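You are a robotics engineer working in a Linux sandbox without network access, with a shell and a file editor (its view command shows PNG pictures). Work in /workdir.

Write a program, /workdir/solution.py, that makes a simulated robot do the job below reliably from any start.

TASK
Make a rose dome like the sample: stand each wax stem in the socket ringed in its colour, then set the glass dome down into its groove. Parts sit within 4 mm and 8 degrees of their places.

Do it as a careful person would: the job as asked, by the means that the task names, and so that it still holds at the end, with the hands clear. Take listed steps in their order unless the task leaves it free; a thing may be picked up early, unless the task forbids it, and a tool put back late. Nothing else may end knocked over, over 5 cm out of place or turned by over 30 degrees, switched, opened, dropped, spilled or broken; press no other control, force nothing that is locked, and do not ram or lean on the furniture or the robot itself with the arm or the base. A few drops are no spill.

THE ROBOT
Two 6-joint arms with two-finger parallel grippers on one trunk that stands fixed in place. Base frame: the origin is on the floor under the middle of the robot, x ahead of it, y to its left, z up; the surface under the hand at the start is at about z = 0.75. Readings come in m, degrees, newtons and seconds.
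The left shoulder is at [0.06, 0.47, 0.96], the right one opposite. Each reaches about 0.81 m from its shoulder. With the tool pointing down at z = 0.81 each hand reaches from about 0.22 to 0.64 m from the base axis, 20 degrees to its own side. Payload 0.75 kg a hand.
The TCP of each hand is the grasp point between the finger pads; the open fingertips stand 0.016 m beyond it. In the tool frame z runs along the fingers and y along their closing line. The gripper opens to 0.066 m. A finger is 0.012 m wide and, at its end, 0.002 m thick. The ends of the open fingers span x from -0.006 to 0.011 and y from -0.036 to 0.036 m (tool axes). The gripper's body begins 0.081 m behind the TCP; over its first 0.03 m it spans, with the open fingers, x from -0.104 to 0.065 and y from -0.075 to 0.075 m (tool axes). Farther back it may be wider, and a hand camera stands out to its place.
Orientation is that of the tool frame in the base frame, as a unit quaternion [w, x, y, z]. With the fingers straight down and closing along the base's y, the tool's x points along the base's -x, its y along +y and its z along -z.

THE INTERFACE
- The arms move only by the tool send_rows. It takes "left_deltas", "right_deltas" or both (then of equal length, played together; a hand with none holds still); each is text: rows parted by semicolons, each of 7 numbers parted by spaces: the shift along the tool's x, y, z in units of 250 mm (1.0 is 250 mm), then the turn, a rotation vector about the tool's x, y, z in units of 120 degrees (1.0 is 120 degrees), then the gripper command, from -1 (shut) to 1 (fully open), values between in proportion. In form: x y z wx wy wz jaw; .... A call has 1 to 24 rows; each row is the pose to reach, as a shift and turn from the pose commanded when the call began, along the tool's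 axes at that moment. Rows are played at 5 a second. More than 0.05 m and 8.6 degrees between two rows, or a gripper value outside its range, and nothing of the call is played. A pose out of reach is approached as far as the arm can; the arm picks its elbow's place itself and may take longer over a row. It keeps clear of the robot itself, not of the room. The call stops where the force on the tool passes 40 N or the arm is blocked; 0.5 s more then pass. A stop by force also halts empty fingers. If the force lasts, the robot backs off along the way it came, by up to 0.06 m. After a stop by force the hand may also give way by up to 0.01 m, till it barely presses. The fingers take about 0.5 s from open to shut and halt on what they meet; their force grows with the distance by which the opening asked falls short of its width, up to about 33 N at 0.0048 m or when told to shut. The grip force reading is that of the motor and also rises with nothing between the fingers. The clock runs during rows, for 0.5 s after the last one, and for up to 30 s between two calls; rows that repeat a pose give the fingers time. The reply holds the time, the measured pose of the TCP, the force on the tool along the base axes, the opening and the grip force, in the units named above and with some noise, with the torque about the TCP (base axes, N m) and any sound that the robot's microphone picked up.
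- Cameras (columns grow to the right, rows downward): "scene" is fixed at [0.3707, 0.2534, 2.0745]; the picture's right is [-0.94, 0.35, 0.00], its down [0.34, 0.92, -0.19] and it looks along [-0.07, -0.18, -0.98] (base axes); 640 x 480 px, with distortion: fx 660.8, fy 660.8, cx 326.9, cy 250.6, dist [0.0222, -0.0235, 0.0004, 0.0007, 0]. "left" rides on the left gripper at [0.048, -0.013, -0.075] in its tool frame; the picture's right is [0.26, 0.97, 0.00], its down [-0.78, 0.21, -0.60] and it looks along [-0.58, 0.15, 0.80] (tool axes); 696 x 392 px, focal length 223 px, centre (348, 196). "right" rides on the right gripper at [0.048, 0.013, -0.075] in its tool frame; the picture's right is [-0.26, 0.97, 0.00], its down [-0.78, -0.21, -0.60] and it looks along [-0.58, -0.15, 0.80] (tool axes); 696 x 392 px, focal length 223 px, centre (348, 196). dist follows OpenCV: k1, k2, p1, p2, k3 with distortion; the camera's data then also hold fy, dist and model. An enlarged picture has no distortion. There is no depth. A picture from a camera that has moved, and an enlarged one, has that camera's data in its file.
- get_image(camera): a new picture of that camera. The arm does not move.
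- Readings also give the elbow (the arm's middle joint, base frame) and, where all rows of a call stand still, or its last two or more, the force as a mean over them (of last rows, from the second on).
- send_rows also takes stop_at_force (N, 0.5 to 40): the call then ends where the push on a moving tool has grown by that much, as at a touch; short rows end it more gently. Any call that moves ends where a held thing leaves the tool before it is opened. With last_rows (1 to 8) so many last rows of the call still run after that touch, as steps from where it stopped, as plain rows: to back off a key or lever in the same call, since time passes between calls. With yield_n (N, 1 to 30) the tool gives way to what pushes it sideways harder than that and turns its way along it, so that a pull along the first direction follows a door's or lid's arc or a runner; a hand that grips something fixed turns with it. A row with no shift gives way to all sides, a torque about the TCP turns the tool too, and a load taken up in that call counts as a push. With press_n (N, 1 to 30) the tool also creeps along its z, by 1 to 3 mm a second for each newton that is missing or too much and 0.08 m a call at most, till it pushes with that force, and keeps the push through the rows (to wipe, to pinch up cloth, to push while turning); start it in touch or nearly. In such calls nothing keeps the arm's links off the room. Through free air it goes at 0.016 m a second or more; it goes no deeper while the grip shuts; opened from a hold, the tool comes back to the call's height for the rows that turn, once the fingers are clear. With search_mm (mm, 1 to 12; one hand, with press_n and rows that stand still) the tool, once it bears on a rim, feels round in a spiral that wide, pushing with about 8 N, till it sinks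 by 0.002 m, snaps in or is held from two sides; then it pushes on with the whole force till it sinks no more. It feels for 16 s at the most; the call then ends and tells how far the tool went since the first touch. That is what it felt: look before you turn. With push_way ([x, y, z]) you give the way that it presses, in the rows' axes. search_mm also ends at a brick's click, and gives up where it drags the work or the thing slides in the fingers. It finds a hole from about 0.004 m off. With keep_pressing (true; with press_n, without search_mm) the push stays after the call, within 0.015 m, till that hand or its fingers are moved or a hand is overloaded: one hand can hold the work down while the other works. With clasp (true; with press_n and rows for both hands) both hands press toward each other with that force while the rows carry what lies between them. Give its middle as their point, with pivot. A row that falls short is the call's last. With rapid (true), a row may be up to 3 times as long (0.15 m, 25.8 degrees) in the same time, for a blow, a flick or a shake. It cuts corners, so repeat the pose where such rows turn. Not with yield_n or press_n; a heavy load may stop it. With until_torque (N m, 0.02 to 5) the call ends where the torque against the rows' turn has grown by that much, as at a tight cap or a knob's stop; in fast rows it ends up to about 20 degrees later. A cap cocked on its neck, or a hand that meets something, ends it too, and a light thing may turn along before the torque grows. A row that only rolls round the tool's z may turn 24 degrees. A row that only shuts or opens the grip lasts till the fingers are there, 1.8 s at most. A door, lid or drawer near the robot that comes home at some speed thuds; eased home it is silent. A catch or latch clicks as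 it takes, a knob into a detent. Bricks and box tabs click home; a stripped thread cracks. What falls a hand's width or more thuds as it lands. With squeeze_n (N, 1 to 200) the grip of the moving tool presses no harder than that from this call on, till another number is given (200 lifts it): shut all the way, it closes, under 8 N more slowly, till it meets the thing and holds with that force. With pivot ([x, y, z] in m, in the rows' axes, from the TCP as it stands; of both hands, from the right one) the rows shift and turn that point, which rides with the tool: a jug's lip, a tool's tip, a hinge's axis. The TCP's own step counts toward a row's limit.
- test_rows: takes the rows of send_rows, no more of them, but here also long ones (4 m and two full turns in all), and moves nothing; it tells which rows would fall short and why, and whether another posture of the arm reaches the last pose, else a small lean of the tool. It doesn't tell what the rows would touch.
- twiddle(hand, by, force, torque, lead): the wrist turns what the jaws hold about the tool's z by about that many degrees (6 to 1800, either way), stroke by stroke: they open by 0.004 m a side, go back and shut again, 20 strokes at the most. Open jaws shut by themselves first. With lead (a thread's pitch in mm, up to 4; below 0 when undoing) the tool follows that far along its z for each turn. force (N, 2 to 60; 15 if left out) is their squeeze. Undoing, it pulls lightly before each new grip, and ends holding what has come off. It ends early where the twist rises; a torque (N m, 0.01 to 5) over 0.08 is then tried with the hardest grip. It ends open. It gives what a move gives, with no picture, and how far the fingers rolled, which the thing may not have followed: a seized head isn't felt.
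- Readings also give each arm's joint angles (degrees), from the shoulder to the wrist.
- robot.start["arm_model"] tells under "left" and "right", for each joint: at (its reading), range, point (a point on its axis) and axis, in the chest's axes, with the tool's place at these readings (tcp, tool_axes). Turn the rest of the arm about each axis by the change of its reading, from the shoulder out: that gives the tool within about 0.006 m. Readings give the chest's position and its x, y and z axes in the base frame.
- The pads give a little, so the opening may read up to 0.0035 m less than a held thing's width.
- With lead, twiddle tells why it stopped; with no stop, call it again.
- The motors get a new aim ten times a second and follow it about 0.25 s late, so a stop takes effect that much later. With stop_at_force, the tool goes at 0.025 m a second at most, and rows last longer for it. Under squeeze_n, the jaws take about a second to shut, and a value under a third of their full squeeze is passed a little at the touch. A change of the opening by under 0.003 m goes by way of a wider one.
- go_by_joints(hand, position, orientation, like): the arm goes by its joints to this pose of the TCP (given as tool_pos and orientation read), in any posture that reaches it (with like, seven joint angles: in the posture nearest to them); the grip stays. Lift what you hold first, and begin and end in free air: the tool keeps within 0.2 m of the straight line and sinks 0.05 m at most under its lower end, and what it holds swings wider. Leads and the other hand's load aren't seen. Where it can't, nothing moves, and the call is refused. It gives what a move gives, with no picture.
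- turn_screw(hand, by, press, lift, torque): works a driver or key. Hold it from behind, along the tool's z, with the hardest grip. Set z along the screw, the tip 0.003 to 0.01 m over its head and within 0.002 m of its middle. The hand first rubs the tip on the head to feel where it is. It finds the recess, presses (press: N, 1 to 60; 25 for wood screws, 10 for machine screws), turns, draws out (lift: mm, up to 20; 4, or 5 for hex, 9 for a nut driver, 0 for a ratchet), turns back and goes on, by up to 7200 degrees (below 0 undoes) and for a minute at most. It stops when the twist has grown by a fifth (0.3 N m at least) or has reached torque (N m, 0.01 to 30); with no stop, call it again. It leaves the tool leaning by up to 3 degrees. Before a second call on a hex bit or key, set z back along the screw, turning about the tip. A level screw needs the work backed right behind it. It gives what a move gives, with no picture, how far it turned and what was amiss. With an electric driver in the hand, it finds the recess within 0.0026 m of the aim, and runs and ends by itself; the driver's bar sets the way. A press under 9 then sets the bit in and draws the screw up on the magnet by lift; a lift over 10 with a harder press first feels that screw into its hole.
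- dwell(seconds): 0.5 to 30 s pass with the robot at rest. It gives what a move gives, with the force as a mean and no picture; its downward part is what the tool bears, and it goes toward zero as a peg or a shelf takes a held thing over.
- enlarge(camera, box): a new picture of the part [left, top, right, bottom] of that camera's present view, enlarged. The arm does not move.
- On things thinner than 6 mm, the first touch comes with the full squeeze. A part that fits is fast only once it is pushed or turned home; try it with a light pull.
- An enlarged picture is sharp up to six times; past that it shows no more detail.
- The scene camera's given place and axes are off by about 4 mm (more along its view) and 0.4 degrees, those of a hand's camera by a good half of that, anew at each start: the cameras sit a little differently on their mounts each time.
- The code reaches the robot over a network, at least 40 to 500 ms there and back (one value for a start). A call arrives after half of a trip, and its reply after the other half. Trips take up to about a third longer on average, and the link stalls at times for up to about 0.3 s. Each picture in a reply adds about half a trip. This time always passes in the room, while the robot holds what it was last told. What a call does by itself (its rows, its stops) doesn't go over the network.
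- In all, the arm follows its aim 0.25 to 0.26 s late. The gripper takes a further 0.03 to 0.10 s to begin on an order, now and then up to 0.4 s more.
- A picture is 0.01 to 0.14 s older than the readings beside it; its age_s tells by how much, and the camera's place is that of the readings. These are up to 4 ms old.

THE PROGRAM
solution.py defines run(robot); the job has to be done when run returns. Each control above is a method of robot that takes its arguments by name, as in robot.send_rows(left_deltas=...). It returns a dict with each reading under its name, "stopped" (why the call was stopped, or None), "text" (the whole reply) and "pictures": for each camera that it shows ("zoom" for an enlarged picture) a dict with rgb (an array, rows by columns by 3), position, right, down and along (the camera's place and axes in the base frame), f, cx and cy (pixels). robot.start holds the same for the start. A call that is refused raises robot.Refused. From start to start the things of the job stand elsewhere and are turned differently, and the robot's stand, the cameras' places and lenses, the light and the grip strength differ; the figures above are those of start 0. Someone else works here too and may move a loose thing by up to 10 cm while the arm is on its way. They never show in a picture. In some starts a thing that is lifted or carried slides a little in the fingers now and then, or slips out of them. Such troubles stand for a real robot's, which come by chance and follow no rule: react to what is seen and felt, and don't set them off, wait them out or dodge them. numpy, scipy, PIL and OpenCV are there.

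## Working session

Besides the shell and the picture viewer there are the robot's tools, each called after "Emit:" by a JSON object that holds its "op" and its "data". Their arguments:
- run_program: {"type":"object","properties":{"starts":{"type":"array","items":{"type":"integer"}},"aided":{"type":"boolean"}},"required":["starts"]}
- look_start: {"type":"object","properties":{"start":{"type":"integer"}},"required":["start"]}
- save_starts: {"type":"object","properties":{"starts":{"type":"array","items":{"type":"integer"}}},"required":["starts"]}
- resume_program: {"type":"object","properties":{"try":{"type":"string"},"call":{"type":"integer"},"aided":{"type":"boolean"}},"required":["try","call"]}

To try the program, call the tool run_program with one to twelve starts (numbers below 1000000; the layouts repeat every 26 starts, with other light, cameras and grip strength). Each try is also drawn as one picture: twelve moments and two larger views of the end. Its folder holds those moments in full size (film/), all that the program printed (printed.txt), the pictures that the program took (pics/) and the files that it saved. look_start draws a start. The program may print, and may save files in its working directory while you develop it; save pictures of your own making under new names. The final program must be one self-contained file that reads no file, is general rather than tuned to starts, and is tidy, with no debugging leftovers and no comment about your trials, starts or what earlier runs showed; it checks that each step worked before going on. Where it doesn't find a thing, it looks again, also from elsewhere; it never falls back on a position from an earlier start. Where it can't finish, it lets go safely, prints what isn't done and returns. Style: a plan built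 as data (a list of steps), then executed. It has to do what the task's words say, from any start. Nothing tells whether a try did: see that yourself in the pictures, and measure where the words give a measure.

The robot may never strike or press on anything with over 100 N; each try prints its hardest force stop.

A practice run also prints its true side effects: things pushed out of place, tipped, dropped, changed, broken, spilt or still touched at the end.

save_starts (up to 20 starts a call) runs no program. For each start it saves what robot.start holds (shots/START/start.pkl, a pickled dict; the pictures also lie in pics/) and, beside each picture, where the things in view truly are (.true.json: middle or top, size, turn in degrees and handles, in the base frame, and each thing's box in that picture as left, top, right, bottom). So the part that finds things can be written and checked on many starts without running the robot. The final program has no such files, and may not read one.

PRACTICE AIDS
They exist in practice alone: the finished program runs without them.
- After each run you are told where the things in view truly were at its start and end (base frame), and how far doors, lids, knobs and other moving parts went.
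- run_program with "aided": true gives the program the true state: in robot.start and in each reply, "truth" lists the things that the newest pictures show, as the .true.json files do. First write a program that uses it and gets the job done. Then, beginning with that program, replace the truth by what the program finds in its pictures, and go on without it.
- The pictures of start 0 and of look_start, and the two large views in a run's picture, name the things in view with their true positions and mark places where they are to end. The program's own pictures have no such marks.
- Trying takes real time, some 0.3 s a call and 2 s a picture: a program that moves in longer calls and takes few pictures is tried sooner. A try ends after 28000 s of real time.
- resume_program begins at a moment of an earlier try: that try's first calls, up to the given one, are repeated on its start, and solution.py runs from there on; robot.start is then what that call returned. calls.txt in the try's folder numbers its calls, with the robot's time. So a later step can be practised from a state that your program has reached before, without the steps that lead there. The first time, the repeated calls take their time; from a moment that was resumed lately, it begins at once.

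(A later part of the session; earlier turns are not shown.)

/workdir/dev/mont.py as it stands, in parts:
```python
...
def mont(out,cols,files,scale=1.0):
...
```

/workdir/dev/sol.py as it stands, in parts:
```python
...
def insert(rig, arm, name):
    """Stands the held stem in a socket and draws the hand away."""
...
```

```bash
cd /workdir; cat src/80_stems.py src/90_plan.py
```

```text
# ---------------------------------------------------------------- handling parts

# Upward forces on a hand whose fingertips rest on the table.
LIGHT_TOUCH, FIRM_TOUCH = 6, 12


def refit(part, views):
    """Puts the record of a loose part right from some views; tells whether they show it."""
    turn = 0.35 if isinstance(part, Stem) else 0.01 + 0.05 * part.is_lying
    guesses = [part]
    if isinstance(part, Stem):
        axes = direction(rad(np.arange(0, 360, 45.0)), np.full(8, lying_slope(part.colour)))
        guesses += [replace(part, frame=axis_frame(part.head - head_middle(part.colour) * axis, axis)) for axis in axes]
    for guess in guesses:
        fit = guess.measure(views, 0.014, turn)
        if min(fit.support[:, 0].min(), fit.support[:, 1].max()) > (0.35 if guess is part else 0.55):
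            part.frame = fit.frame
            return True
    return False


def locate(rig, arm, part, neighbours=()):
    """Looks at a loose part from two sides and puts its record, and its neighbours', right."""
    along, slant = (part.axis, rad(35)) if part.is_lying else (np.zeros(3), rad(45))
    views = {thing: [] for thing in (part, *neighbours)}

    def cost(sides):
        return (2 * abs(angle_between(sides, UP) - slant) + 2 * abs(sides @ along)
                + sum(5 * ramp(angle_between(sides, view.origin - part.middle), rad(55), 0) for view in views[part]))

    for _ in range(2):
        rig.watch(arm, part.ends + 0.005 * UP, cost, (0.17, 0.3) if isinstance(part, Stem) else (0.23, 0.34), [part])
        for thing in views:
            views[thing].append(rig.eyes.look(arm.name, np.vstack(thing.solids), 0.035))
    if not refit(part, views[part]):
        raise Setback(f"the {part.name} is not where it was seen")
    for neighbour in neighbours:
        refit(neighbour, views[neighbour])


def check_grip(arm):
    if not arm.holds_well:
        raise Setback(f"the {arm.held.name} is not properly in the fingers")


def last_look(rig, arm, part):
    """How far, across the view of the hand that is about to take it, a part lies from its record."""
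    view = rig.eyes.look(arm.name, np.vstack(part.solids), 0.015)
    fit = fit_outline([view], part.pieces, part.frame, 0.0015, 0.01 * LEVEL)
    if fit.support.max() < 0.45:
        raise Setback(f"the {part.name} has been moved")
    return across(replace(part, frame=fit.frame).middle - part.middle, part.middle - view.origin)


def close_fingers(arm, grip):
    """Closes the fingers, slowly at first, and once more if a jolt halts them; tells whether they hold the part."""
    for advance in grip.advance, 0:
        with suppress(Setback):
            if arm.force[2] > FIRM_TOUCH:
                arm.relax()
            arm.set_jaw(grip.widths[1] + 0.001, 4, advance, squeeze_n=grip.squeeze)
            if arm.force[2] > LIGHT_TOUCH:
                arm.relax()
            arm.set_jaw(0)
            return arm.holds_well
    return False


def pick(rig, grip, lifted):
    """Takes a part and lifts it until the tip is at a pose."""
    arm, part = grip.arm, grip.part
    rig.park(rig.other(arm))
    arm.set_jaw(grip.opening)
    rig.travel(arm, grip.posture)
    tip = shifted(grip.tip, last_look(rig, arm, part))
    entry = backed_off(tip, grip.advance)
    arm.glide(on_approach(entry, 0.007), 0.05)
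    arm.settle(on_approach(entry, 0.007), 0.0015, 2)
    arm.glide(on_approach(entry, -0.002 * part.is_lying), 0.02)
    if norm((arm.tip - entry)[:3, 3]) > 0.005:
        raise Setback(f"the fingers did not get to the {part.name}")
    arm.grip = grip
    if not close_fingers(arm, grip):
        let_go(arm, grip.opening)
        raise Setback(f"the fingers did not close on the {part.name} as they should")
    arm.held = replace(part, frame=shifted(grip.held.frame, (inverse(arm.tip) @ tip)[:3, 3] * [0.7, 0, 0.7]))
    rig.bench.remove(part)
    arm.glide(lifted)
    check_grip(arm)


def let_go(arm, opening, distance=APPROACH):
    """Opens the fingers and draws them back along their length."""
    arm.held = None
    arm.relax()
    arm.set_jaw(opening, 2)
    arm.rest()
    arm.glide(backed_off(arm.tip, distance), 0.04)


def sight_held(rig, arm, shift, turn):
    """Measures from both hands how the held part lies to the plinth; tells whether it showed well enough."""
    bench = rig.bench
    arm.rest()
    check_grip(arm)
    views = [rig.view_by_plinth(rig.other(arm), np.vstack(arm.carried.solids), 2.5 * shift),
             rig.eyes.look(arm.name, np.vstack(arm.carried.solids), 2.5 * shift)]
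    if isinstance(arm.held, Stem):
        with suppress(Setback):
            error = across((rig.sight_plinth(arm, 0.005) - bench.plinth)[:3, 3], bench.plinth[:3, 3] - views[1].origin)
            bench.plinth, views[0].camera = shifted(bench.plinth, error), shifted(views[0].camera, error)
    fit = arm.carried.measure([bench.masked(view, arm.held) for view in views],
                              np.array([shift, 0.0004, shift]), np.array([0.01, turn, 0.01]))
    if fit.support[0, 0] < 0.4:
        return False
    arm.held = replace(arm.held, frame=inverse(arm.tip) @ fit.frame)
    return True


def upright_over(arm, place):
    """The tip pose that stands the held part on a place, turned as little as need be."""
    part = arm.carried
    return shifted(turned_about(part.foot, swing(part.axis, UP)) @ arm.tip, place - part.foot)


def bring_observer(rig, arm, tips, points, distances):
    """Takes the other hand's camera to a side view of points to which an arm is about to come,
    and measures the held part from there."""
    own_side = unit((tips[-1] @ arm.eye)[:3, 3] - points.mean(axis=0))
    stalk = apply(tips[-1] @ arm.held.frame, np.outer([0.002, 0.012, 0.024], UP))
    sprigs = [stem.balls for stem in rig.bench.standing() if isinstance(arm.held, Stem) and not stem.is_rose]
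    observer, tried = rig.other(arm), []

    def cost(sides):
        backdrop = balls(stalk[:, None, None] - sides[:, None] * np.arange(0.01, 0.06, 0.007)[:, None], 0)
        return (2 * (sides @ own_side) ** 2 + 2 * abs(sides[:, 2] - 0.5) + 0.7 * (1 - abs(sides @ tips[-1][:3, 1]))
                + sum(ramp(gap_between(backdrop, sprig), 0.005, 0.001).mean(axis=0) for sprig in sprigs)
                + sum(5 * ramp(angle_between(sides, side), rad(30), 0) for side in tried))

    for _ in range(3):
        arm.claimed = tips
        rig.watch(observer, points, cost, distances)
        arm.claimed = []
        if sight_held(rig, arm, 0.005, 0.015 / arm.held.length):
            return
        tried.append((observer.tip @ observer.eye)[:3, 3] - points.mean(axis=0))
    raise Setback(f"the {arm.held.name} is not to be seen in the fingers")


def views_all_round(rig, part):
    """Ever longer lists of views of a part on the plinth, each time from one more side."""
    bench, views = rig.bench, []
    for arm, bearing in zip(rig.arms * 2, rad([80, -150, 150, -80])):
        side = direction(bearing, rad(35))
        rig.park(rig.other(arm))
        rig.watch(arm, np.array([bench.plinth[:3, 3] - PLINTH_HEIGHT * UP, part.ends[1]]),
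                  lambda sides: 3 * angle_between(sides, side), (0.2, 0.34), [*SOCKETS, "plinth", bench.dome])
        with suppress(Setback):
            views.append(rig.view_by_plinth(arm, np.vstack(part.solids), 0.012))
        if len(views) > 1:
            yield views
    if len(views) < 3:
        raise Setback("the plinth is not where it was seen")


# ---------------------------------------------------------------- stems

def lay_down(rig, arm, name):
    """Lays the held stem where it is easy to take for a socket."""
    reach = laying(rig, arm.grip, arm.held, resting_places(rig, arm.carried, name))
    if not np.isfinite(reach.cost):
        reach = Reach(0, arm.grip.tip, arm.joints_for(shifted(arm.grip.tip, APPROACH * UP), arm.q))
    rig.travel(arm, reach.posture)
    arm.glide(reach.tip, 0.03)
    rig.bench.loose.append(arm.carried)
    let_go(arm, max(arm.grip.opening, 0.018))


def sink(rig, arm, name, sideways):
    """Lowers the held stem into a socket, aiming a little to one side; tells whether it went in."""
    mouth, depth = rig.bench.socket(name) + sideways * arm.tip[:3, 1], sinking_depth(arm.held)
    near = upright_over(arm, mouth + 0.003 * UP)
    arm.glide(near, 0.02)
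    arm.settle(near, 0.0009)
    for aim, least in (0.006, 0.0012), (depth, max(depth - 0.005, 0.004)):
        arm.glide(shifted(near, -(0.003 + aim) * UP), 0.012)
        if mouth[2] - arm.carried.foot[2] < least:
            return False
    return True


def stands_in_socket(bench, name, views):
    """Whether some views show a socket's stem upright and at its full depth."""
    stem = standing_stem(bench.plinth, name)
    fit = stem.measure([bench.masked(view, stem, [name]) for view in views], np.array([0.001, 0.001, 0.005]), 0.025)
    found = replace(stem, frame=fit.frame)
    return (fit.support[:, 1].max() > 0.4 and norm(found.middle - stem.middle) < 0.004
            and angle_between(found.axis, UP) < rad(7))


def insert(rig, arm, name):
    """Stands the held stem in a socket and draws the hand away."""
    bench = rig.bench
    reach = planting(rig, arm, arm.held, name)
    if reach.cost > HOPELESS:
        raise Setback(f"the {arm.held.name} cannot be planted as it is held")
    rig.travel(arm, reach.posture)
    marks = bench.socket(name) + np.outer([0.002, HOVER + 0.003, arm.held.length - SOCKET_DEPTH], UP)
    bring_observer(rig, arm, [reach.tip, upright_over(arm, bench.socket(name) + HOVER * UP)],
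                   np.vstack([marks, arm.carried.foot - 0.003 * UP]), (0.17, 0.33))
    for sideways in 0, 0, 0.0017, -0.0017:
        depth = sinking_depth(arm.held)
        hover, home = (upright_over(arm, bench.socket(name) + height * UP) for height in (HOVER, -depth))
        if depth < 0.006 or bench.room(arm.body(np.array([hover, home]), arm.opening)).min() < -0.005:
            raise Setback(f"the {arm.held.name} has shifted in the fingers")
        arm.glide(hover, 0.04)
        sight_held(rig, arm, 0.003, 0.08)
        if sink(rig, arm, name, sideways):
            break
        arm.glide(hover, 0.03)
    else:
        raise Setback(f"the {arm.held.name} does not go into its socket")
    bench.planted.add(name)
    let_go(arm, release_opening(arm.held), STAGING)
    view = rig.view_by_plinth(rig.other(arm), np.vstack(standing_stem(bench.plinth, name).solids), 0.012)
    if not stands_in_socket(bench, name, [view]):
        raise Setback("it does not show in its socket from here")


def lies_on(upper, lower):
    """Whether lifting one stem would lift another."""
    raised = lower.balls + np.outer(np.arange(0, 0.03, 0.003), [0, 0, 1, 0])[:, None]
    gaps = gap_between(raised, upper.balls)
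    return gaps.min() < min(gaps[0], 0) - 0.001


def located_grip(rig, stem, name):
    """Locates a stem while a socket is being served, and gives the grip on it or on one that lies against it."""
    grip = stem_grip(rig, [stem], name)
    arm = grip.arm if grip else min(rig.arms, key=lambda arm: norm(arm.shoulder - stem.middle))
    near = [other for other in rig.bench.loose if other is not stem and gap_between(stem.balls, other.balls) < 0.03]
    locate(rig, arm, stem, near)
    above = [other for other in near if lies_on(other, stem)]
    grip = stem_grip(rig, above or [stem], name) or stem_grip(rig, [stem, *near], name)
    if grip is None:
        raise Setback(f"neither hand can get at the {stem.name}")
    return grip


def unconfirmed(rig, names):
    """Those of some sockets whose stems do not show in them from any side."""
    plinth = rig.bench.plinth
    for views in views_all_round(rig, seated_dome(plinth) if len(names) > 1 else standing_stem(plinth, *names)):
        names = [name for name in names
                 if not any(stands_in_socket(rig.bench, name, some) for some in (views, views[-1:]))]
        if not names:
            break
    return names


def plant(rig, name):
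    """Fetches a stem for a socket, by way of a handier place if need be, and stands it there."""
    bench = rig.bench
    if name in bench.planted:
        survey(rig)
        if not unconfirmed(rig, [name]):
            return
        bench.planted.remove(name)
    for _ in range(6):
        survey(rig)
        part = next_part(rig, name)
        if isinstance(part, Dome):
            set_dome_aside(rig)
            continue
        grip = located_grip(rig, part, name)
        pick(rig, grip, shifted(grip.tip, APPROACH * UP))
        if grip.direct:
            insert(rig, grip.arm, name)
            return
        lay_down(rig, grip.arm, bench.free_socket(grip.part.colour, name))
    raise Setback(f"no grip brings a stem to the {name}")


def check_stems(rig):
    """Makes sure that no stem has been disturbed since it was planted."""
    survey(rig)
    doubtful = unconfirmed(rig, sorted(rig.bench.planted))
    for name in SOCKETS:
        if name in doubtful or name not in rig.bench.planted:
            plant(rig, name)


# ---------------------------------------------------------------- the dome

def dome_is_seated(rig):
    """Whether the hands' cameras see the dome level and at the bottom of its groove."""
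    dome = seated_dome(rig.bench.plinth)
    for views in views_all_round(rig, dome):
        fit = dome.measure([rig.bench.masked(view, dome) for view in views], 0.004, 0.05)
        found = Dome(fit.frame)
        if (fit.support[:, 0].mean() > 0.4 and norm(found.middle - dome.middle) < 0.0035
                and angle_between(found.axis, UP) < rad(4)):
            return True
    return False


def fetch_dome(rig, place):
    """Takes the dome and carries it until it hangs over a place; gives the arm that holds it."""
    if rig.bench.dome is None:
        raise Setback("the dome is not to be seen")
    arm = dome_grip(rig, place)[0].arm
    rig.park(rig.other(arm))
    locate(rig, arm, rig.bench.dome)
    grip, way = dome_grip(rig, place)
    pick(rig, grip, way[0])
    if grip.part.is_lying:
        grip.arm.held = in_hand(grip.tip, grip.part.hanging)
    for tip in way[1:]:
        grip.arm.glide(tip, 0.08)
    return grip.arm


def set_dome_down(rig, arm):
    """Stands the carried dome on the table below it."""
    arm.glide(upright_over(arm, arm.carried.knob * LEVEL + (TABLE - 0.001) * UP), 0.03)
    rig.bench.dome = arm.carried
    let_go(arm, FULL_OPENING)


def set_dome_aside(rig):
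    """Moves a standing dome out of the way; a lying one is only stood up where it lies."""
    dome = rig.bench.dome
    set_dome_down(rig, fetch_dome(rig, dome.middle * LEVEL + TABLE * UP if dome.is_lying else spare_place(rig)))


def put_dome_back(rig, arm):
    """Carries the dome back to where it was taken and sets it down."""
    home = arm.grip.tip @ arm.held.frame
    for stop, share in zip(dome_way(rig.bench, arm.carried.foot, home[:3, 3]), (0, 0.5, 1)):
        arm.glide(pose(blend(arm.carried.frame, home, share)[:3, :3], stop) @ inverse(arm.held.frame))
    set_dome_down(rig, arm)


def lower_dome(rig, arm):
    """Lowers the dome that hangs over the plinth past the stems and into its groove, by sight."""
    def hold_at(height):
        target = upright_over(arm, top + height * UP)
        arm.glide(target, 0.03)
        arm.settle(target, 0.0012)

    top, seat = rig.bench.plinth[:3, 3], seated_dome(rig.bench.plinth).foot
    bring_observer(rig, arm, [upright_over(arm, seat)], np.array([top + 0.02 * UP, aloft(top) + 0.14 * UP]),
                   (0.28, 0.4))
    for height in 0.11, 0.07, 0.008, 0.008, 0.008:
        for _ in range(3):
            hold_at(height)
            sight_held(rig, arm, 0.002, 0.03)
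            if norm((arm.carried.foot - top)[:2]) < 0.0025:
                break
        if height < 0.01:
            hold_at(0.003)
            arm.glide(upright_over(arm, seat - 0.002 * UP), 0.015)
            if arm.carried.foot[2] - seat[2] < 0.006:
                return
    raise Setback("the dome does not go down into its groove")


def cover(rig):
    """Fetches the dome and sets it down into its groove."""
    bench = rig.bench
    survey(rig)
    if bench.dome and bench.dome.is_lying:
        set_dome_aside(rig)
        survey(rig)
    if bench.dome is None or bench.dome.is_lying:
        raise Setback("the dome is not to be seen standing")
    if bench.is_on_plinth(bench.dome):
        if dome_is_seated(rig):
            return
    elif rig.setbacks:
        check_stems(rig)
    arm = fetch_dome(rig, seated_dome(bench.plinth).foot)
    lower_dome(rig, arm)
    bench.dome = arm.carried
    let_go(arm, FULL_OPENING)
    if not dome_is_seated(rig):
        raise Setback("the dome does not sit in its groove")


# ---------------------------------------------------------------- the plan

def withdraw(rig, arm):
    """Draws a hand away from whatever it is close to, the way that gives most room."""
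    back = -arm.tip[:3, 2]
    ways = [UP] if arm.held else [back, unit(back + UP), UP]
    paths = [shifted(arm.tip, np.outer(np.linspace(0.1, 1, 10), APPROACH * way)) for way in ways]
    if rig.room(arm, arm.tip[None])[0] < 0.02:
        for path in sorted(paths, key=lambda path: -np.minimum(rig.room(arm, path), 0.005).sum()):
            with suppress(Setback):
                arm.glide(path[-1], 0.04)
                return


def clear_hands(rig):
    """Puts down whatever is held and brings both hands out of the way."""
    for arm in rig.arms:
        arm.rest()
        arm.claimed = []
        if arm.opening < 0.0012:
            arm.held = None
    for arm in sorted(rig.arms, key=lambda arm: (bool(arm.held), -rig.bench.room(arm.body(arm.tip[None]))[0])):
        arm.swing_to(arm.q)
        if isinstance(arm.held, Dome):
            put_dome_back(rig, arm)
        withdraw(rig, arm)
        if arm.held:
            lay_down(rig, arm, rig.bench.free_socket(arm.held.colour))
        rig.park(arm)


@dataclass
class Step:
    """A goal, and the action that reaches it or else raises a Setback."""
    goal: str
    action: object
    arguments: tuple = ()


def make_plan(rig):
    return [*(Step(f"calibrate the {arm.name} arm", calibrate, (arm,)) for arm in rig.arms),
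            *(Step(f"stand the {name} in its socket", plant, (name,)) for name in planting_order(rig)),
            Step("check that all stems stand", check_stems),
            Step("set the dome down into its groove", cover)]


def attempt(rig, step, tries=6):
    """Runs a step, starting afresh with clear hands after each setback; tells whether it worked."""
    for setbacks in range(tries):
        rig.setbacks = setbacks
        try:
            if setbacks:
                clear_hands(rig)
            step.action(rig, *step.arguments)
            return True
        except (Setback, rig.robot.Refused, ValueError, IndexError, cv2.error) as setback:
            print(f"Setback while trying to {step.goal}: {setback}.")
    return False


def execute(rig, plan):
    """Runs steps in their order until one fails; gives the goals that were not reached."""
    for index, step in enumerate(plan):
        if not attempt(rig, step):
            return [left.goal for left in plan[index:]]
    return []


def run(robot):
    rig = Rig(robot)
    undone = execute(rig, [Step("move the arms out of the picture", clear_the_view), Step("find the parts", survey)])
    undone += ["stand the stems", "set the dome down"] if undone else execute(rig, make_plan(rig))
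    undone += execute(rig, [Step("take the hands clear", clear_hands)])
    print("Not done: " + "; ".join(undone) + "." if undone else "The rose dome is finished.")
```

```bash
cd /workdir; cat dev/t.py dev/vv.py dev/hook.py dev/mkresume.py dev/ed.py dev/build.py; for r in 109 110; do echo == $r; cat runs/026_start$r/printed.txt; ls runs/026_start$r; ls runs/026_start$r/pics | tail -5; ls runs/026_start$r/film; done
```

```text
import sys,glob,json,pickle,os
sys.path.insert(0,'/workdir/dev')
exec(''.join(open(p).read() for p in sorted(glob.glob('/workdir/src/*.py'))))
from mont import mont
np.set_printoptions(precision=4,suppress=True,linewidth=200)
def loadlog(run):
    LOG,NOTES=pickle.load(open(f'{run}/log.pkl','rb')); return LOG,NOTES
def rgbof(f): return cv2.imread(f)[:,:,::-1].copy()
class Replay:
    class Refused(Exception): pass
    def __init__(s,run):
        s.run=run; s.log,s.notes=loadlog(run); s.log=[e for e in s.log if not isinstance(e[2],str)]; s.n=0
        nums=sorted({int(os.path.basename(f).split('_')[0]) for f in glob.glob(f'{run}/pics/*.png')})
        s.num=dict(zip([i for i,e in enumerate(s.log) if e[2]['pictures']],nums)); s.start=s.get(0)
    def get(s,n):
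        r=s.log[n][2]
        for c,p in r['pictures'].items(): p['rgb']=rgbof(f'{s.run}/pics/{s.num[n]:03d}_{c}.png')
        return r
    def __getattr__(s,name):
        def call(**kw):
            s.n+=1; assert s.log[s.n][0]==name,(s.n,name,s.log[s.n][0]); return s.get(s.n)
        return call
def show(view): return np.clip(view.rgb[:,:,::-1],0,255).astype(np.uint8).copy()
def dots(im,px,c=(255,0,0),r=1):
    for u in np.atleast_2d(px): 
        if np.all(abs(u)<5000): cv2.circle(im,tuple(np.round(u).astype(int)),r,c,-1)
NAMES={'red':'red wax rose stem','pink':'pink wax rose stem','yellow':'yellow wax rose stem','green':'green leaf sprig'}
def true(truth,name): return [t for t in truth if name in t['name']]
def draw(im,view,pieces,frame,c=(255,0,0)):
    for p in pieces:
        cv2.polylines(im,[cv2.convexHull(np.round(16*np.clip(view.project(apply(frame,p.corners if hasattr(p,'corners') else p)),-5000,5000)).astype(np.int32))],True,c,1,cv2.LINE_AA,4)
def shot_truth(n): return sum((json.load(open(f))['things'] for f in sorted(glob.glob(f'/workdir/shots/{n%26}/pics/*.true.json'))),[])
class Run:
    def __init__(s,run):
        if not run.startswith('runs'): run='runs/'+run
        s.r=r=Replay(run); s.notes=r.notes; s.log=r.log; s.views={e[1]:e for e in s.notes if e[0]=='view'}; s.fits=[e for e in s.notes if e[0]=='fit']
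        s.eyes=Eyes.__new__(Eyes); s.eyes.whites={k:[] for k in('scene','left','right')}; s.cache={}; s.primed=set()
    def view(s,n,camera=None,prime=True):
        _,_,name,cam,a=s.views[n]
        if prime and name not in s.primed:
            s.primed.add(name)
            for m in [m for m in s.views if s.views[m][2]==name][:6]: s.view(m,prime=False)
        p=s.r.get(n)['pictures']['zoom']; v=View(p.pop('rgb').astype(np.float32),cam if camera is None else camera,p['f'],p['cx'],p['cy']); v.n=n; v.name=name
        if a is not None:
            if not isinstance(a,dict): a={name:a}
            for b in a.values(): v.hide([apply(b[0],piece) for piece in finger_solids(b[1])])
            if name in a: v.tip,v.opening,v.q=a[name]
        s.eyes.balance(name,v); return v
    def fitims(s,e,guess=False):
        out=[]
        for k,(n,cam) in enumerate(e[1]):
            v=s.view(n,cam); im=show(v); P=[p['corners'] for p in e[2]]
            if guess: draw(im,v,P,e[3],(0,200,255))
            draw(im,v,P,e[4])
            if hasattr(v,'tip'): draw(im,v,finger_solids(v.opening),v.tip,(0,0,255))
            cv2.putText(im,'%d %s %s'%(n,v.name,np.round(e[5][k],2)),(5,18),0,.55,(255,0,255),2); out.append(im)
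        return out
    def lastfits(s,material=None):
        d={}
        for e in s.fits:
            if material is None or e[2][-1]['material'] in material: d[(tuple(n for n,_ in e[1]),len(e[2])>3)]=e
        return list(d.values())
def rectify(v,frame,half,lo,hi,k,pieces=(),step=5):
    ax=frame[:3,2]; ac=unit(np.cross(ax,frame[:3,3]+ax*(lo+hi)/2000-v.origin))
    X,Z=np.meshgrid(np.arange(-half*k,half*k)/k,hi-np.arange((hi-lo)*k)/k)
    src=v.project(frame[:3,3]+(X[...,None]*ac+Z[...,None]*ax)/1000).astype(np.float32)
    im=show(v); draw(im,v,pieces,frame); im=cv2.remap(im,src,None,cv2.INTER_CUBIC)
    for z in range(lo//step*step,hi+1,step):
        y=int((hi-z)*k); cv2.putText(im,str(z),(0,y+4),0,.35,(255,0,255),1)
        for x in range(-half//step*step,half+1,step): cv2.circle(im,(int((x+half)*k),y),1,(0,0,255),-1)
    return im

def restore(rig,d):
    b=rig.bench; vars(b).update(d['bench']); b.loose=[Stem(*x) for x in b.loose]; b.samples=[Dome(f) for f in b.samples]; b.dome=None if b.dome is None else Dome(b.dome)
    for a,x in zip(rig.arms,d['arms']):
        vars(a).update(x); h=x['held']; a.held=h and (Stem(**h) if 'colour' in h else Dome(**h))
    vars(rig.eyes).update(d['eyes']); vars(rig).update(d['rig'])
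def rigat(run,n):
    r=Replay(run if run.startswith('runs') else 'runs/'+run); rig=Rig(r); e=[e for e in r.notes if e[0]=='check' and e[1]<=n][-1]; restore(rig,e[2]); r.n=e[1]; return rig
_h=open('/workdir/dev/hook.py').read(); exec(_h[_h.index('def _hold'):_h.index('def _wrap')])
# vv.py cols scale [raw] [f] run:n,n ...
exec(open('/workdir/dev/t.py').read())
ims=[]
for arg in sys.argv[3:]:
    if ':' not in arg: continue
    run,ns=arg.split(':'); R=Run(run)
    for n in [n for r in ns.split(',') for n in range(int(r.split('-')[0]),int(r.split('-')[-1])+1) if n in R.views]:
        v=R.view(n); im=show(v); last={}
        for e in R.fits:
            for k,(m,cam) in enumerate(e[1]):
                if m==n: last[(e[2][0]['material'],e[2][-1]['material'],len(e[2])>3)]=(e,cam,k)
        txt='%s %d %s'%(run[9:],n,v.name)
        if hasattr(v,'tip') and 'f' in sys.argv: draw(im,v,finger_solids(v.opening),v.tip,(0,0,255))
        if 'raw' not in sys.argv:
            for e,cam,k in last.values(): v.camera=cam; draw(im,v,[p['corners'] for p in e[2]],e[4]); txt+=' '+str(np.round(e[5][k][:2],1))
        cv2.putText(im,txt,(5,18),0,.55,(255,0,255),2); ims.append(im)
mont('dev/m.png',int(sys.argv[1]),ims,float(sys.argv[2]))


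# ---- dev hook
import pickle as _pk, time as _tm, traceback as _tb, copy as _cp
np.set_printoptions(precision=1, suppress=True, linewidth=250)
LOG=[]; NOTES=[]
class _Spy:
    def __init__(s,robot):
        s._r=robot; s.Refused=robot.Refused; s.start=robot.start; s.n=0; s.truth=robot.start.get('truth'); s.t=0; s.last=None
        LOG.append(('start',{},s._strip(robot.start)))
    def _strip(s,r):
        r=dict(r); r['pictures']={c:{k:v for k,v in p.items() if k!='rgb'} for c,p in r.get('pictures',{}).items()}; return r
    def __getattr__(s,name):
        def call(**kw):
            try: r=getattr(s._r,name)(**kw)
            except s.Refused as e:
                LOG.append((name,kw,'refused: '+str(e))); _say('REFUSED',name,e); raise
            s.n+=1; s.t=r.get('t',s.t); s.last=r
            if r.get('truth'): s.truth=r['truth']
            for k in r:
                if 'sound' in k or 'hear' in k or 'short' in k: _say('SOUND',k,r[k])
            if r.get('stopped'): _say('STOPPED',r['stopped'])
            LOG.append((name,kw,s._strip(r))); return r
        return call
_TRACE=open('trace.txt','w')
def _say(*a): print('[%d %.0f]'%(SPY.n,SPY.t),*[str(x).replace('\n','') for x in a],file=_TRACE,flush=True)
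_crop=Eyes.crop
def _crop2(self,name,box):
    v=_crop(self,name,box); v.n=SPY.n
    NOTES.append(('view',SPY.n,name,v.camera.copy(),{k:(a.tip,a.opening,a.q) for k,a in self.arms.items()})); return v
Eyes.crop=_crop2
_fit=fit_outline
def fit_outline(views,pieces,guess,*a,**k):
    f=_fit(views,pieces,guess,*a,**k)
    if all(hasattr(v,'n') for v in views): NOTES.append(('fit',[(v.n,v.camera.copy()) for v in views],[vars(p) for p in pieces],guess,f.frame,f.support,a,k))
    return f
def checkpoint(rig,tag=''):
    b=rig.bench; d=dict(vars(b)); d['loose']=[(s.frame,s.colour) for s in b.loose]; d['samples']=[s.frame for s in b.samples]; d['dome']=b.dome and b.dome.frame
    NOTES.append(('check',SPY.n,_cp.deepcopy(dict(bench=d,arms=[{k:(v if k!='held' else v and vars(v)) for k,v in vars(a).items() if k not in('robot','grip')} for a in rig.arms],eyes={k:v for k,v in vars(rig.eyes).items() if k not in('robot','arms')},rig={k:v for k,v in vars(rig).items() if k not in('arms','eyes','bench','robot')})),tag))
def _hold(h):
    h=h.frame; a=h[:3,2]; lean=deg(np.arctan2(-a[0],-a[2])); s=-h[0,3]/(a[0] or 1e-9)
    return 'lean %.0f place %.1f bite %.1f y %.1f'%(lean,1000*s,-1000*(h[2,3]+s*a[2]),1000*(h[1,3]+s*a[1]))
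def describe(g):
    if g is None: return 'none'
    return '%s %s %s cost %.2f open %.0f %s roll %.0f q %s'%(g.part.name,'direct' if g.direct else 'CARRY',g.arm.name+(' HEAD' if g.squeeze<50 else ''),g.cost,1000*g.opening,_hold(g.held),deg(np.arcsin(g.tip[2,1])),deg(g.posture).round().astype(int))
def _wrap(owner,name,before=None,after=None):
    g=globals(); f=g.get(name) if owner is None else getattr(owner,name,None)
    if f is None: return
    def w(*a,**k):
        try: before and before(*a,**k)
        except Exception as e: _say('HOOK',name,repr(e))
        r=f(*a,**k)
        try: after and after(r,*a,**k)
        except Exception as e: _say('HOOK',name,repr(e))
        return r
    w.__name__=name
    if owner is None: g[name]=w
    else: setattr(owner,name,w)
def _near(rig,arm):
    p=arm.carried; c=[rig.bench.socket(n) for n in SOCKETS] if isinstance(p,Stem) else [rig.bench.plinth[:3,3]]
    return 'foot %s tilt %s'%(1000*min((p.foot-x for x in c),key=norm),deg(p.axis[:2]))
def _mk(tag): return lambda rig,*a,**k:(checkpoint(rig,tag),_say(tag.upper(),*[x for x in a if isinstance(x,str)]))
for _n in 'plant','cover','clear_hands','put_dome_back','dome_is_seated','check_stems','set_dome_aside','fetch_dome','lower_dome','lay_down','set_dome_down','unconfirmed','locate': _wrap(None,_n,_mk(_n))
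def _keep(r,rig,*a):
    global RIG; RIG=rig
_wrap(Rig,'__init__',None,_keep)
_wrap(Setback,'__init__',lambda e,*a:_say('  setback:',*a))
_wrap(None,'survey',None,lambda r,rig:_say('survey',1000*rig.bench.plinth[:2,3],'dome',rig.bench.dome and 1000*rig.bench.dome.foot[:2],[(s.colour[0],*(1000*s.middle[:2]).astype(int).tolist()) for s in rig.bench.loose]))
_wrap(Arm,'calibrate',None,lambda r,arm,s,p:len(s)>=10 and _say('cal',arm.name,1000*r))
_wrap(None,'planting_order',None,lambda r,rig:_say('order',r))
_wrap(None,'pick',lambda rig,g,*a:(checkpoint(rig,'pick'),_say(' pick',describe(g))),lambda r,rig,g,*a:_say('  held',_hold(g.arm.held),g.arm.opening))
for _c in Stem,Dome: _wrap(_c,'measure',None,lambda f,p,v,*a:_say('   measure',p.name,'d',1000*(f.frame[:3,3]-p.foot),'%.1f'%deg(angle_between(f.frame[:3,2],p.axis)),'z %.1f'%(1000*(f.frame[2,3]-TABLE)),f.support.ravel()))
_wrap(Rig,'sight_plinth',None,lambda r,rig,arm,reach,tilt=0:tilt or _say('    plinth',arm.name,1000*(r-rig.bench.plinth)[:3,3],'%.1f'%deg(rotvec(r[:3,:3]@rig.bench.plinth[:3,:3].T)[2]),[e for e in NOTES[-10:] if e[0]=='fit' and e[4] is r][0][5][0]))
_wrap(None,'sight_held',None,lambda r,rig,arm,*a,**k:_say('  sighted',r,_hold(arm.held),_near(rig,arm)))
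for _n in 'glide','settle': _wrap(Arm,_n,None,lambda r,arm,t,*a,_n=_n,**k:_say('     ',_n,1000*(arm.tip-t)[:3,3],_near(RIG,arm) if arm.held and norm((arm.carried.foot-RIG.bench.plinth[:3,3])[:2])<.035 else ''))
_wrap(None,'stands_in_socket',None,lambda r,b,s,*a:_say('  stands',s,r))
_wrap(None,'sink',None,lambda r,*a:_say('  sink',r))
def _last(frame):
    e=[e for e in NOTES[-14:] if e[0]=='fit' and e[4] is frame]; NOTES.extend(e[:1])
_wrap(None,'fit_plinth',None,lambda r,*a:_last(r[0]))
_wrap(Dome,'measure',None,lambda r,*a:_last(r.frame))
_wrap(None,'sight_held',lambda rig,*a:checkpoint(rig,'sight'))
_run=run
def run(robot):
    global SPY
    SPY=_Spy(robot); t=_tm.time(); c=_tm.process_time()
    try: _run(SPY)
    except Exception: _say(_tb.format_exc().replace('\n',' | ')); print(_tb.format_exc()[-300:])
    finally:
        _pk.dump((LOG,NOTES),open('log.pkl','wb')); print('real %.0f s, cpu %.0f s'%(_tm.time()-t,_tm.process_time()-c))
# mkresume.py RUN N [steps] -> dev/x_resume.py
import sys,pickle,base64,zlib,numpy as np
states=[]
for arg in sys.argv[2:]:
    run,n=arg.split(':')
    LOG,NOTES=pickle.load(open(f'/workdir/runs/{run}/log.pkl','rb'))
    e=[e for e in NOTES if e[0]=='check' and e[1]<=int(n)][-1]; print(run,e[1],e[3])
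    L=[x for x in LOG if not isinstance(x[2],str)]
    states.append(([x[2]['t'] for x in L[:e[1]+1] if 't' in x[2]][-1],LOG[0][2],e[2]))
blob=base64.b64encode(zlib.compress(pickle.dumps(states))).decode()
open('/workdir/dev/x_resume.py','w').write('''
import base64 as _b, zlib as _z, pickle as _p
def run(robot):
    _,first,d=min(_p.loads(_z.decompress(_b.b64decode(%r))),key=lambda s:abs(s[0]-robot.start['t']))
    first['pictures']['scene']['rgb']=np.zeros((480,640,3))
    robot.start={**first,**{k:v for k,v in robot.start.items() if k not in('pictures','arm_model','chest position')}}
    LOG[0]=('start',{},{**robot._strip(robot.start),'pictures':LOG[0][2]['pictures']})
    rig=Rig(robot)
    b=rig.bench; vars(b).update(d['bench']); b.loose=[Stem(*x) for x in b.loose]; b.samples=[Dome(f) for f in b.samples]; b.dome=None if b.dome is None else Dome(b.dome)
    for a,x in zip(rig.arms,d['arms']):
        vars(a).update(x); h=x['held']; a.held=h and (Stem(**h) if 'colour' in h else Dome(**h))
    vars(rig.eyes).update(d['eyes'])
    if b.clutter is None: b.edge=None
    print(execute(rig,[Step(f.__name__,f) for f in (%s)]))
'''%(blob,sys.argv[1]))
import glob
def sub(part,old,new,count=1):
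    p=glob.glob('/workdir/src/%s*.py'%part)[0]; s=open(p).read()
    assert s.count(old)>=1,(p,old[:70]); assert count!=1 or s.count(old)==1,('many',p,old[:70])
    open(p,'w').write(s.replace(old,new))
def cut(part,start,end,new):
    p=glob.glob('/workdir/src/%s*.py'%part)[0]; s=open(p).read()
    assert s.count(start)==1,(p,start,s.count(start)); i=s.index(start); j=len(s) if end is None else s.index(end,i+1)
    open(p,'w').write(s[:i]+new+s[j:])
import sys,glob
parts=sorted(glob.glob('/workdir/src/*.py'))
src=''.join(open(p).read() for p in parts)
open('/workdir/dev/sol.py','w').write(src)
src+=''.join('\n'+open(p).read() for p in sys.argv[1:])
compile(src,'solution.py','exec')
open('/workdir/solution.py','w').write(src.rstrip()+'\n'); print(len(src.splitlines()),'lines')
== 109
Setback while trying to stand the yellow rose in its socket: the left arm was stopped (left hand): the held thing left the tool; the commanded pose is now the measured one.
Setback while trying to stand the yellow rose in its socket: the yellow stem is not where it was seen.
Setback while trying to stand the yellow rose in its socket: the yellow stem is not where it was seen.
Setback while trying to stand the yellow rose in its socket: the yellow stem is not where it was seen.
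Setback while trying to stand the yellow rose in its socket: the yellow stem is not where it was seen.
Setback while trying to stand the yellow rose in its socket: the yellow stem is not where it was seen.
Not done: stand the yellow rose in its socket; check that all stems stand; set the dome down into its groove.
calls.txt
film
film.png
pics
printed.txt
solution.py
679_zoom.png
682_zoom.json
682_zoom.png
685_zoom.json
685_zoom.png
00_0s.png
01_39s.png
02_74s.png
03_113s.png
04_161s.png
05_250s.png
06_312s.png
07_430s.png
08_601s.png
09_746s.png
10_871s.png
11_1014s.png
== 110
Setback while trying to stand the red rose in its socket: the red stem has shifted in the fingers.
Setback while trying to stand the red rose in its socket: the red stem has shifted in the fingers.
Setback while trying to stand the yellow rose in its socket: the left arm was stopped (left hand): the held thing left the tool; the commanded pose is now the measured one.
Setback while trying to stand the yellow rose in its socket: the yellow stem is not where it was seen.
Setback while trying to stand the yellow rose in its socket: the yellow stem is not where it was seen.
Setback while trying to stand the yellow rose in its socket: the yellow stem is not where it was seen.
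Setback while trying to stand the yellow rose in its socket: the yellow stem is not where it was seen.
Setback while trying to stand the yellow rose in its socket: the yellow stem is not where it was seen.
Not done: stand the yellow rose in its socket; check that all stems stand; set the dome down into its groove.
calls.txt
film
film.png
pics
printed.txt
solution.py
783_zoom.png
787_zoom.json
787_zoom.png
790_zoom.json
790_zoom.png
00_0s.png
01_37s.png
02_71s.png
03_109s.png
04_152s.png
05_241s.png
06_387s.png
07_536s.png
08_717s.png
09_839s.png
10_981s.png
11_1152s.png
```

```bash
cd /workdir; for r in 109 110 101 108; do echo == $r; cut -c1-220 runs/026_start$r/calls.txt | grep -n -i -E "stop|left the" | head; wc -l runs/026_start$r/calls.txt; done; sed -n 1,8p runs/026_start109/calls.txt | cut -c1-300
```

```text
== 109
631 runs/026_start109/calls.txt
== 110
733 runs/026_start110/calls.txt
== 101
711 runs/026_start101/calls.txt
== 108
737 runs/026_start108/calls.txt
1 1.2 s go_by_joints
2 3.3 s go_by_joints
3 5.3 s go_by_joints
4 7.9 s go_by_joints
5 9.1 s dwell
6 10.3 s dwell
7 10.5 s enlarge
8 10.9 s enlarge
```

View /workdir/runs/026_start109/film.png

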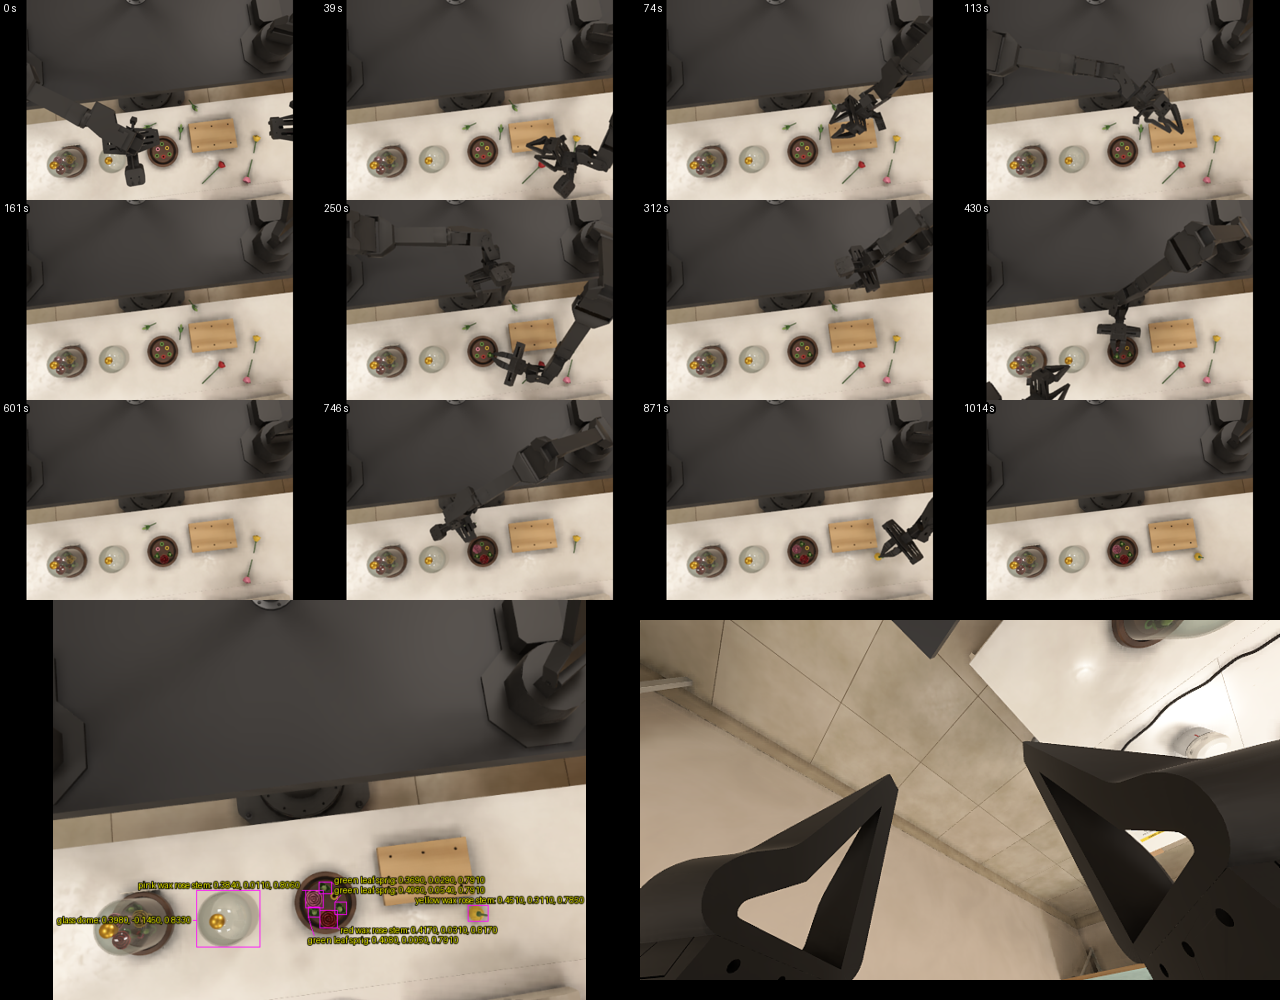

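```bash
cd /workdir; cat dev/mont.py; python3 - <<'E'
import sys,glob,cv2
sys.path.insert(0,'dev')
from mont import mont
ims=[]
for r in 109,110:
    fs=sorted(glob.glob(f'runs/026_start{r}/pics/*_zoom.png'),key=lambda f:int(f.split('/')[-1].split('_')[0]))
    for f in fs[-2:]: ims.append(cv2.imread(f))
mont('dev/m.png',2,ims,1.0)
E
```

```text
import sys,cv2,numpy as np,os
def mont(out,cols,files,scale=1.0):
    ims=[cv2.imread(f) if isinstance(f,str) else f for f in files]
    H=max(i.shape[0] for i in ims);W=max(i.shape[1] for i in ims)
    rows=(len(ims)+cols-1)//cols
    M=np.zeros((rows*H,cols*W,3),np.uint8)
    for k,i in enumerate(ims):
        i=i.copy()
        if isinstance(files[k],str): cv2.putText(i,os.path.basename(files[k])[:-4],(5,20),0,0.6,(255,0,255),2)
        M[k//cols*H:k//cols*H+i.shape[0],k%cols*W:k%cols*W+i.shape[1]]=i
    if scale!=1: M=cv2.resize(M,None,fx=scale,fy=scale,interpolation=cv2.INTER_AREA)
    cv2.imwrite(out,M)
if __name__=='__main__':
    mont('/workdir/dev/m.png',int(sys.argv[1]),sys.argv[3:],float(sys.argv[2]))
```

View /workdir/dev/m.png

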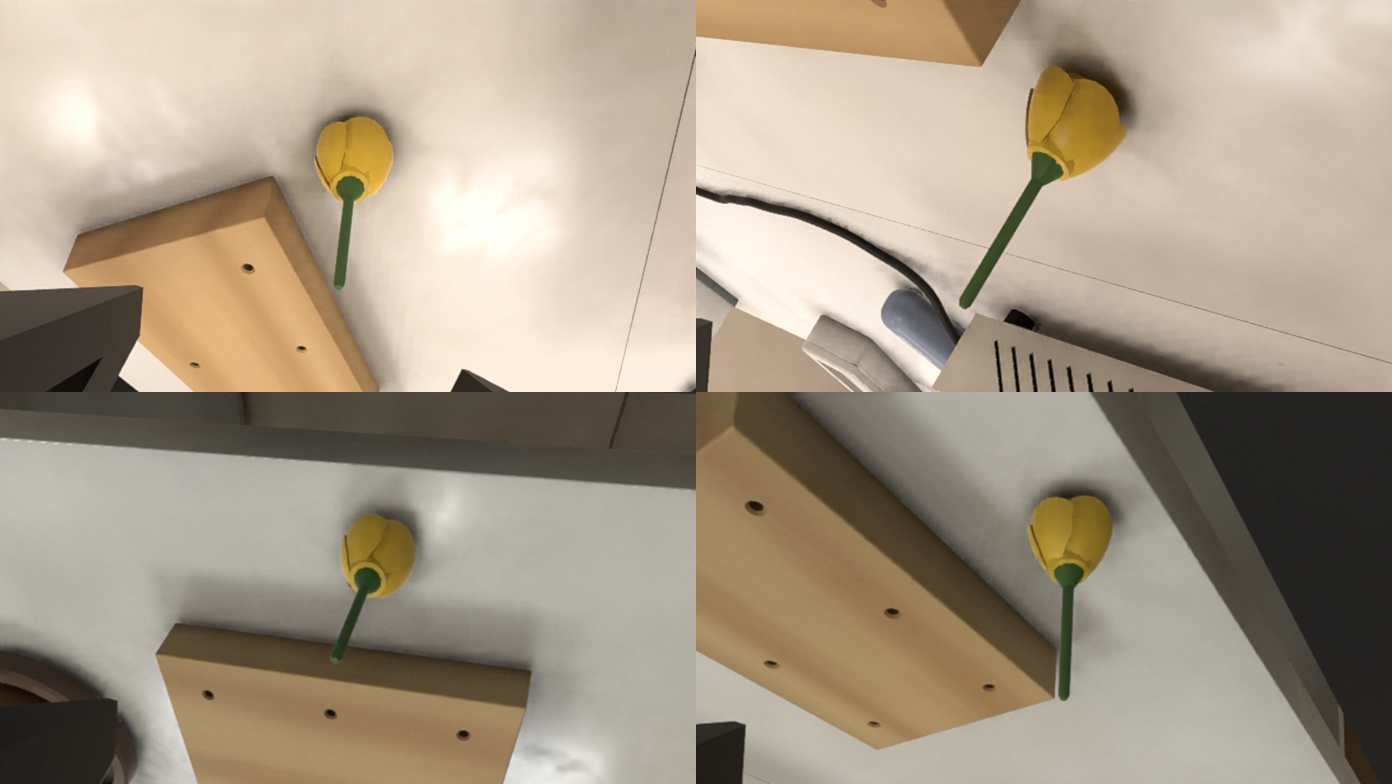

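```bash
cd /workdir; cat dev/k7.py; cat dev/fake.py | head -60
```

```text
# symbolic dry run of the whole planting sequence
exec(open('/workdir/dev/t.py').read())
import time, copy as cp
np.set_printoptions(precision=0)
B=pickle.load(open('/tmp/benches.pkl','rb'))
def rigof(run):
    if run in B:
        rig=Rig(Replay(run)); restore(rig,cp.deepcopy(B[run])); return rig
    r=Replay(run); n=[e[1] for e in r.notes if e[0]=='check' and e[3]=='plant'][0]; return rigat(run,n)
RUNS={int(r.split('start')[1])%26:r for r in list(B)+['runs/020_start%d'%k for k in(36,41,45,46,49,51)]}
def locate(*a): pass
def dry(rig):
    b=rig.bench; rig.setbacks=0; line=''
    for name in planting_order(rig):
        line+=' |'+name[:3]
        for _ in range(6):
            try: p=next_part(rig,name); g=None if isinstance(p,Dome) else located_grip(rig,p,name)
            except Setback as e: return line+' FAIL '+str(e)
            if g is None:
                b.dome=Dome(pose(position=spare_place(rig))); line+=' DOME'; continue
            line+=' %s%s%s%.1f'%('' if g.direct else 'C'+g.part.colour[0].upper()+':','H' if g.squeeze<50 else '',g.arm.name[0],g.cost)
            b.remove(g.part)
            if g.direct: b.planted.add(name); break
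            r=laying(rig,g,g.held,resting_places(rig,g.part,b.free_socket(g.part.colour,name))); s=replace(g.held,frame=r.tip@g.held.frame)
            b.loose.append(Stem(axis_frame(s.foot*LEVEL+.752*UP,s.axis),s.colour))
        else: return line+' LOOP'
    return line
if __name__=='__main__':
  for k in map(int,sys.argv[1:]):
    t=time.time(); print('%2d'%k,dry(rigof(RUNS[k])),'%.0fs'%(time.time()-t),flush=True)
exec(open('/workdir/dev/t.py').read())
import time
def fakerig(run,n0=None):
    r=Replay(run); r.n=[i for i,e in enumerate(r.log) if e[0]=='enlarge'][0]-1
    rig=Rig(r)
    for a in rig.arms: a.q=PARKED.copy()
    survey(rig)
    return rig
if __name__=='__main__':
  for run in sys.argv[1:]:
    rig=fakerig('runs/'+run); b=rig.bench; t=time.time(); order=planting_order(rig); print(run,order,'%.1fs'%(time.time()-t))
    for name in order:
        t=time.time(); g=stem_grip(rig,[s for s in b.loose if s.colour==SOCKETS[name][0]],name); print('  ',name,[round(float(planting_cost(rig,a,name,b.loose)),1) for a in rig.arms],describe(g),'%.1fs'%(time.time()-t))
        b.remove(g.part if g else [s for s in b.loose if s.colour==SOCKETS[name][0]][0]); b.planted.add(name)
```

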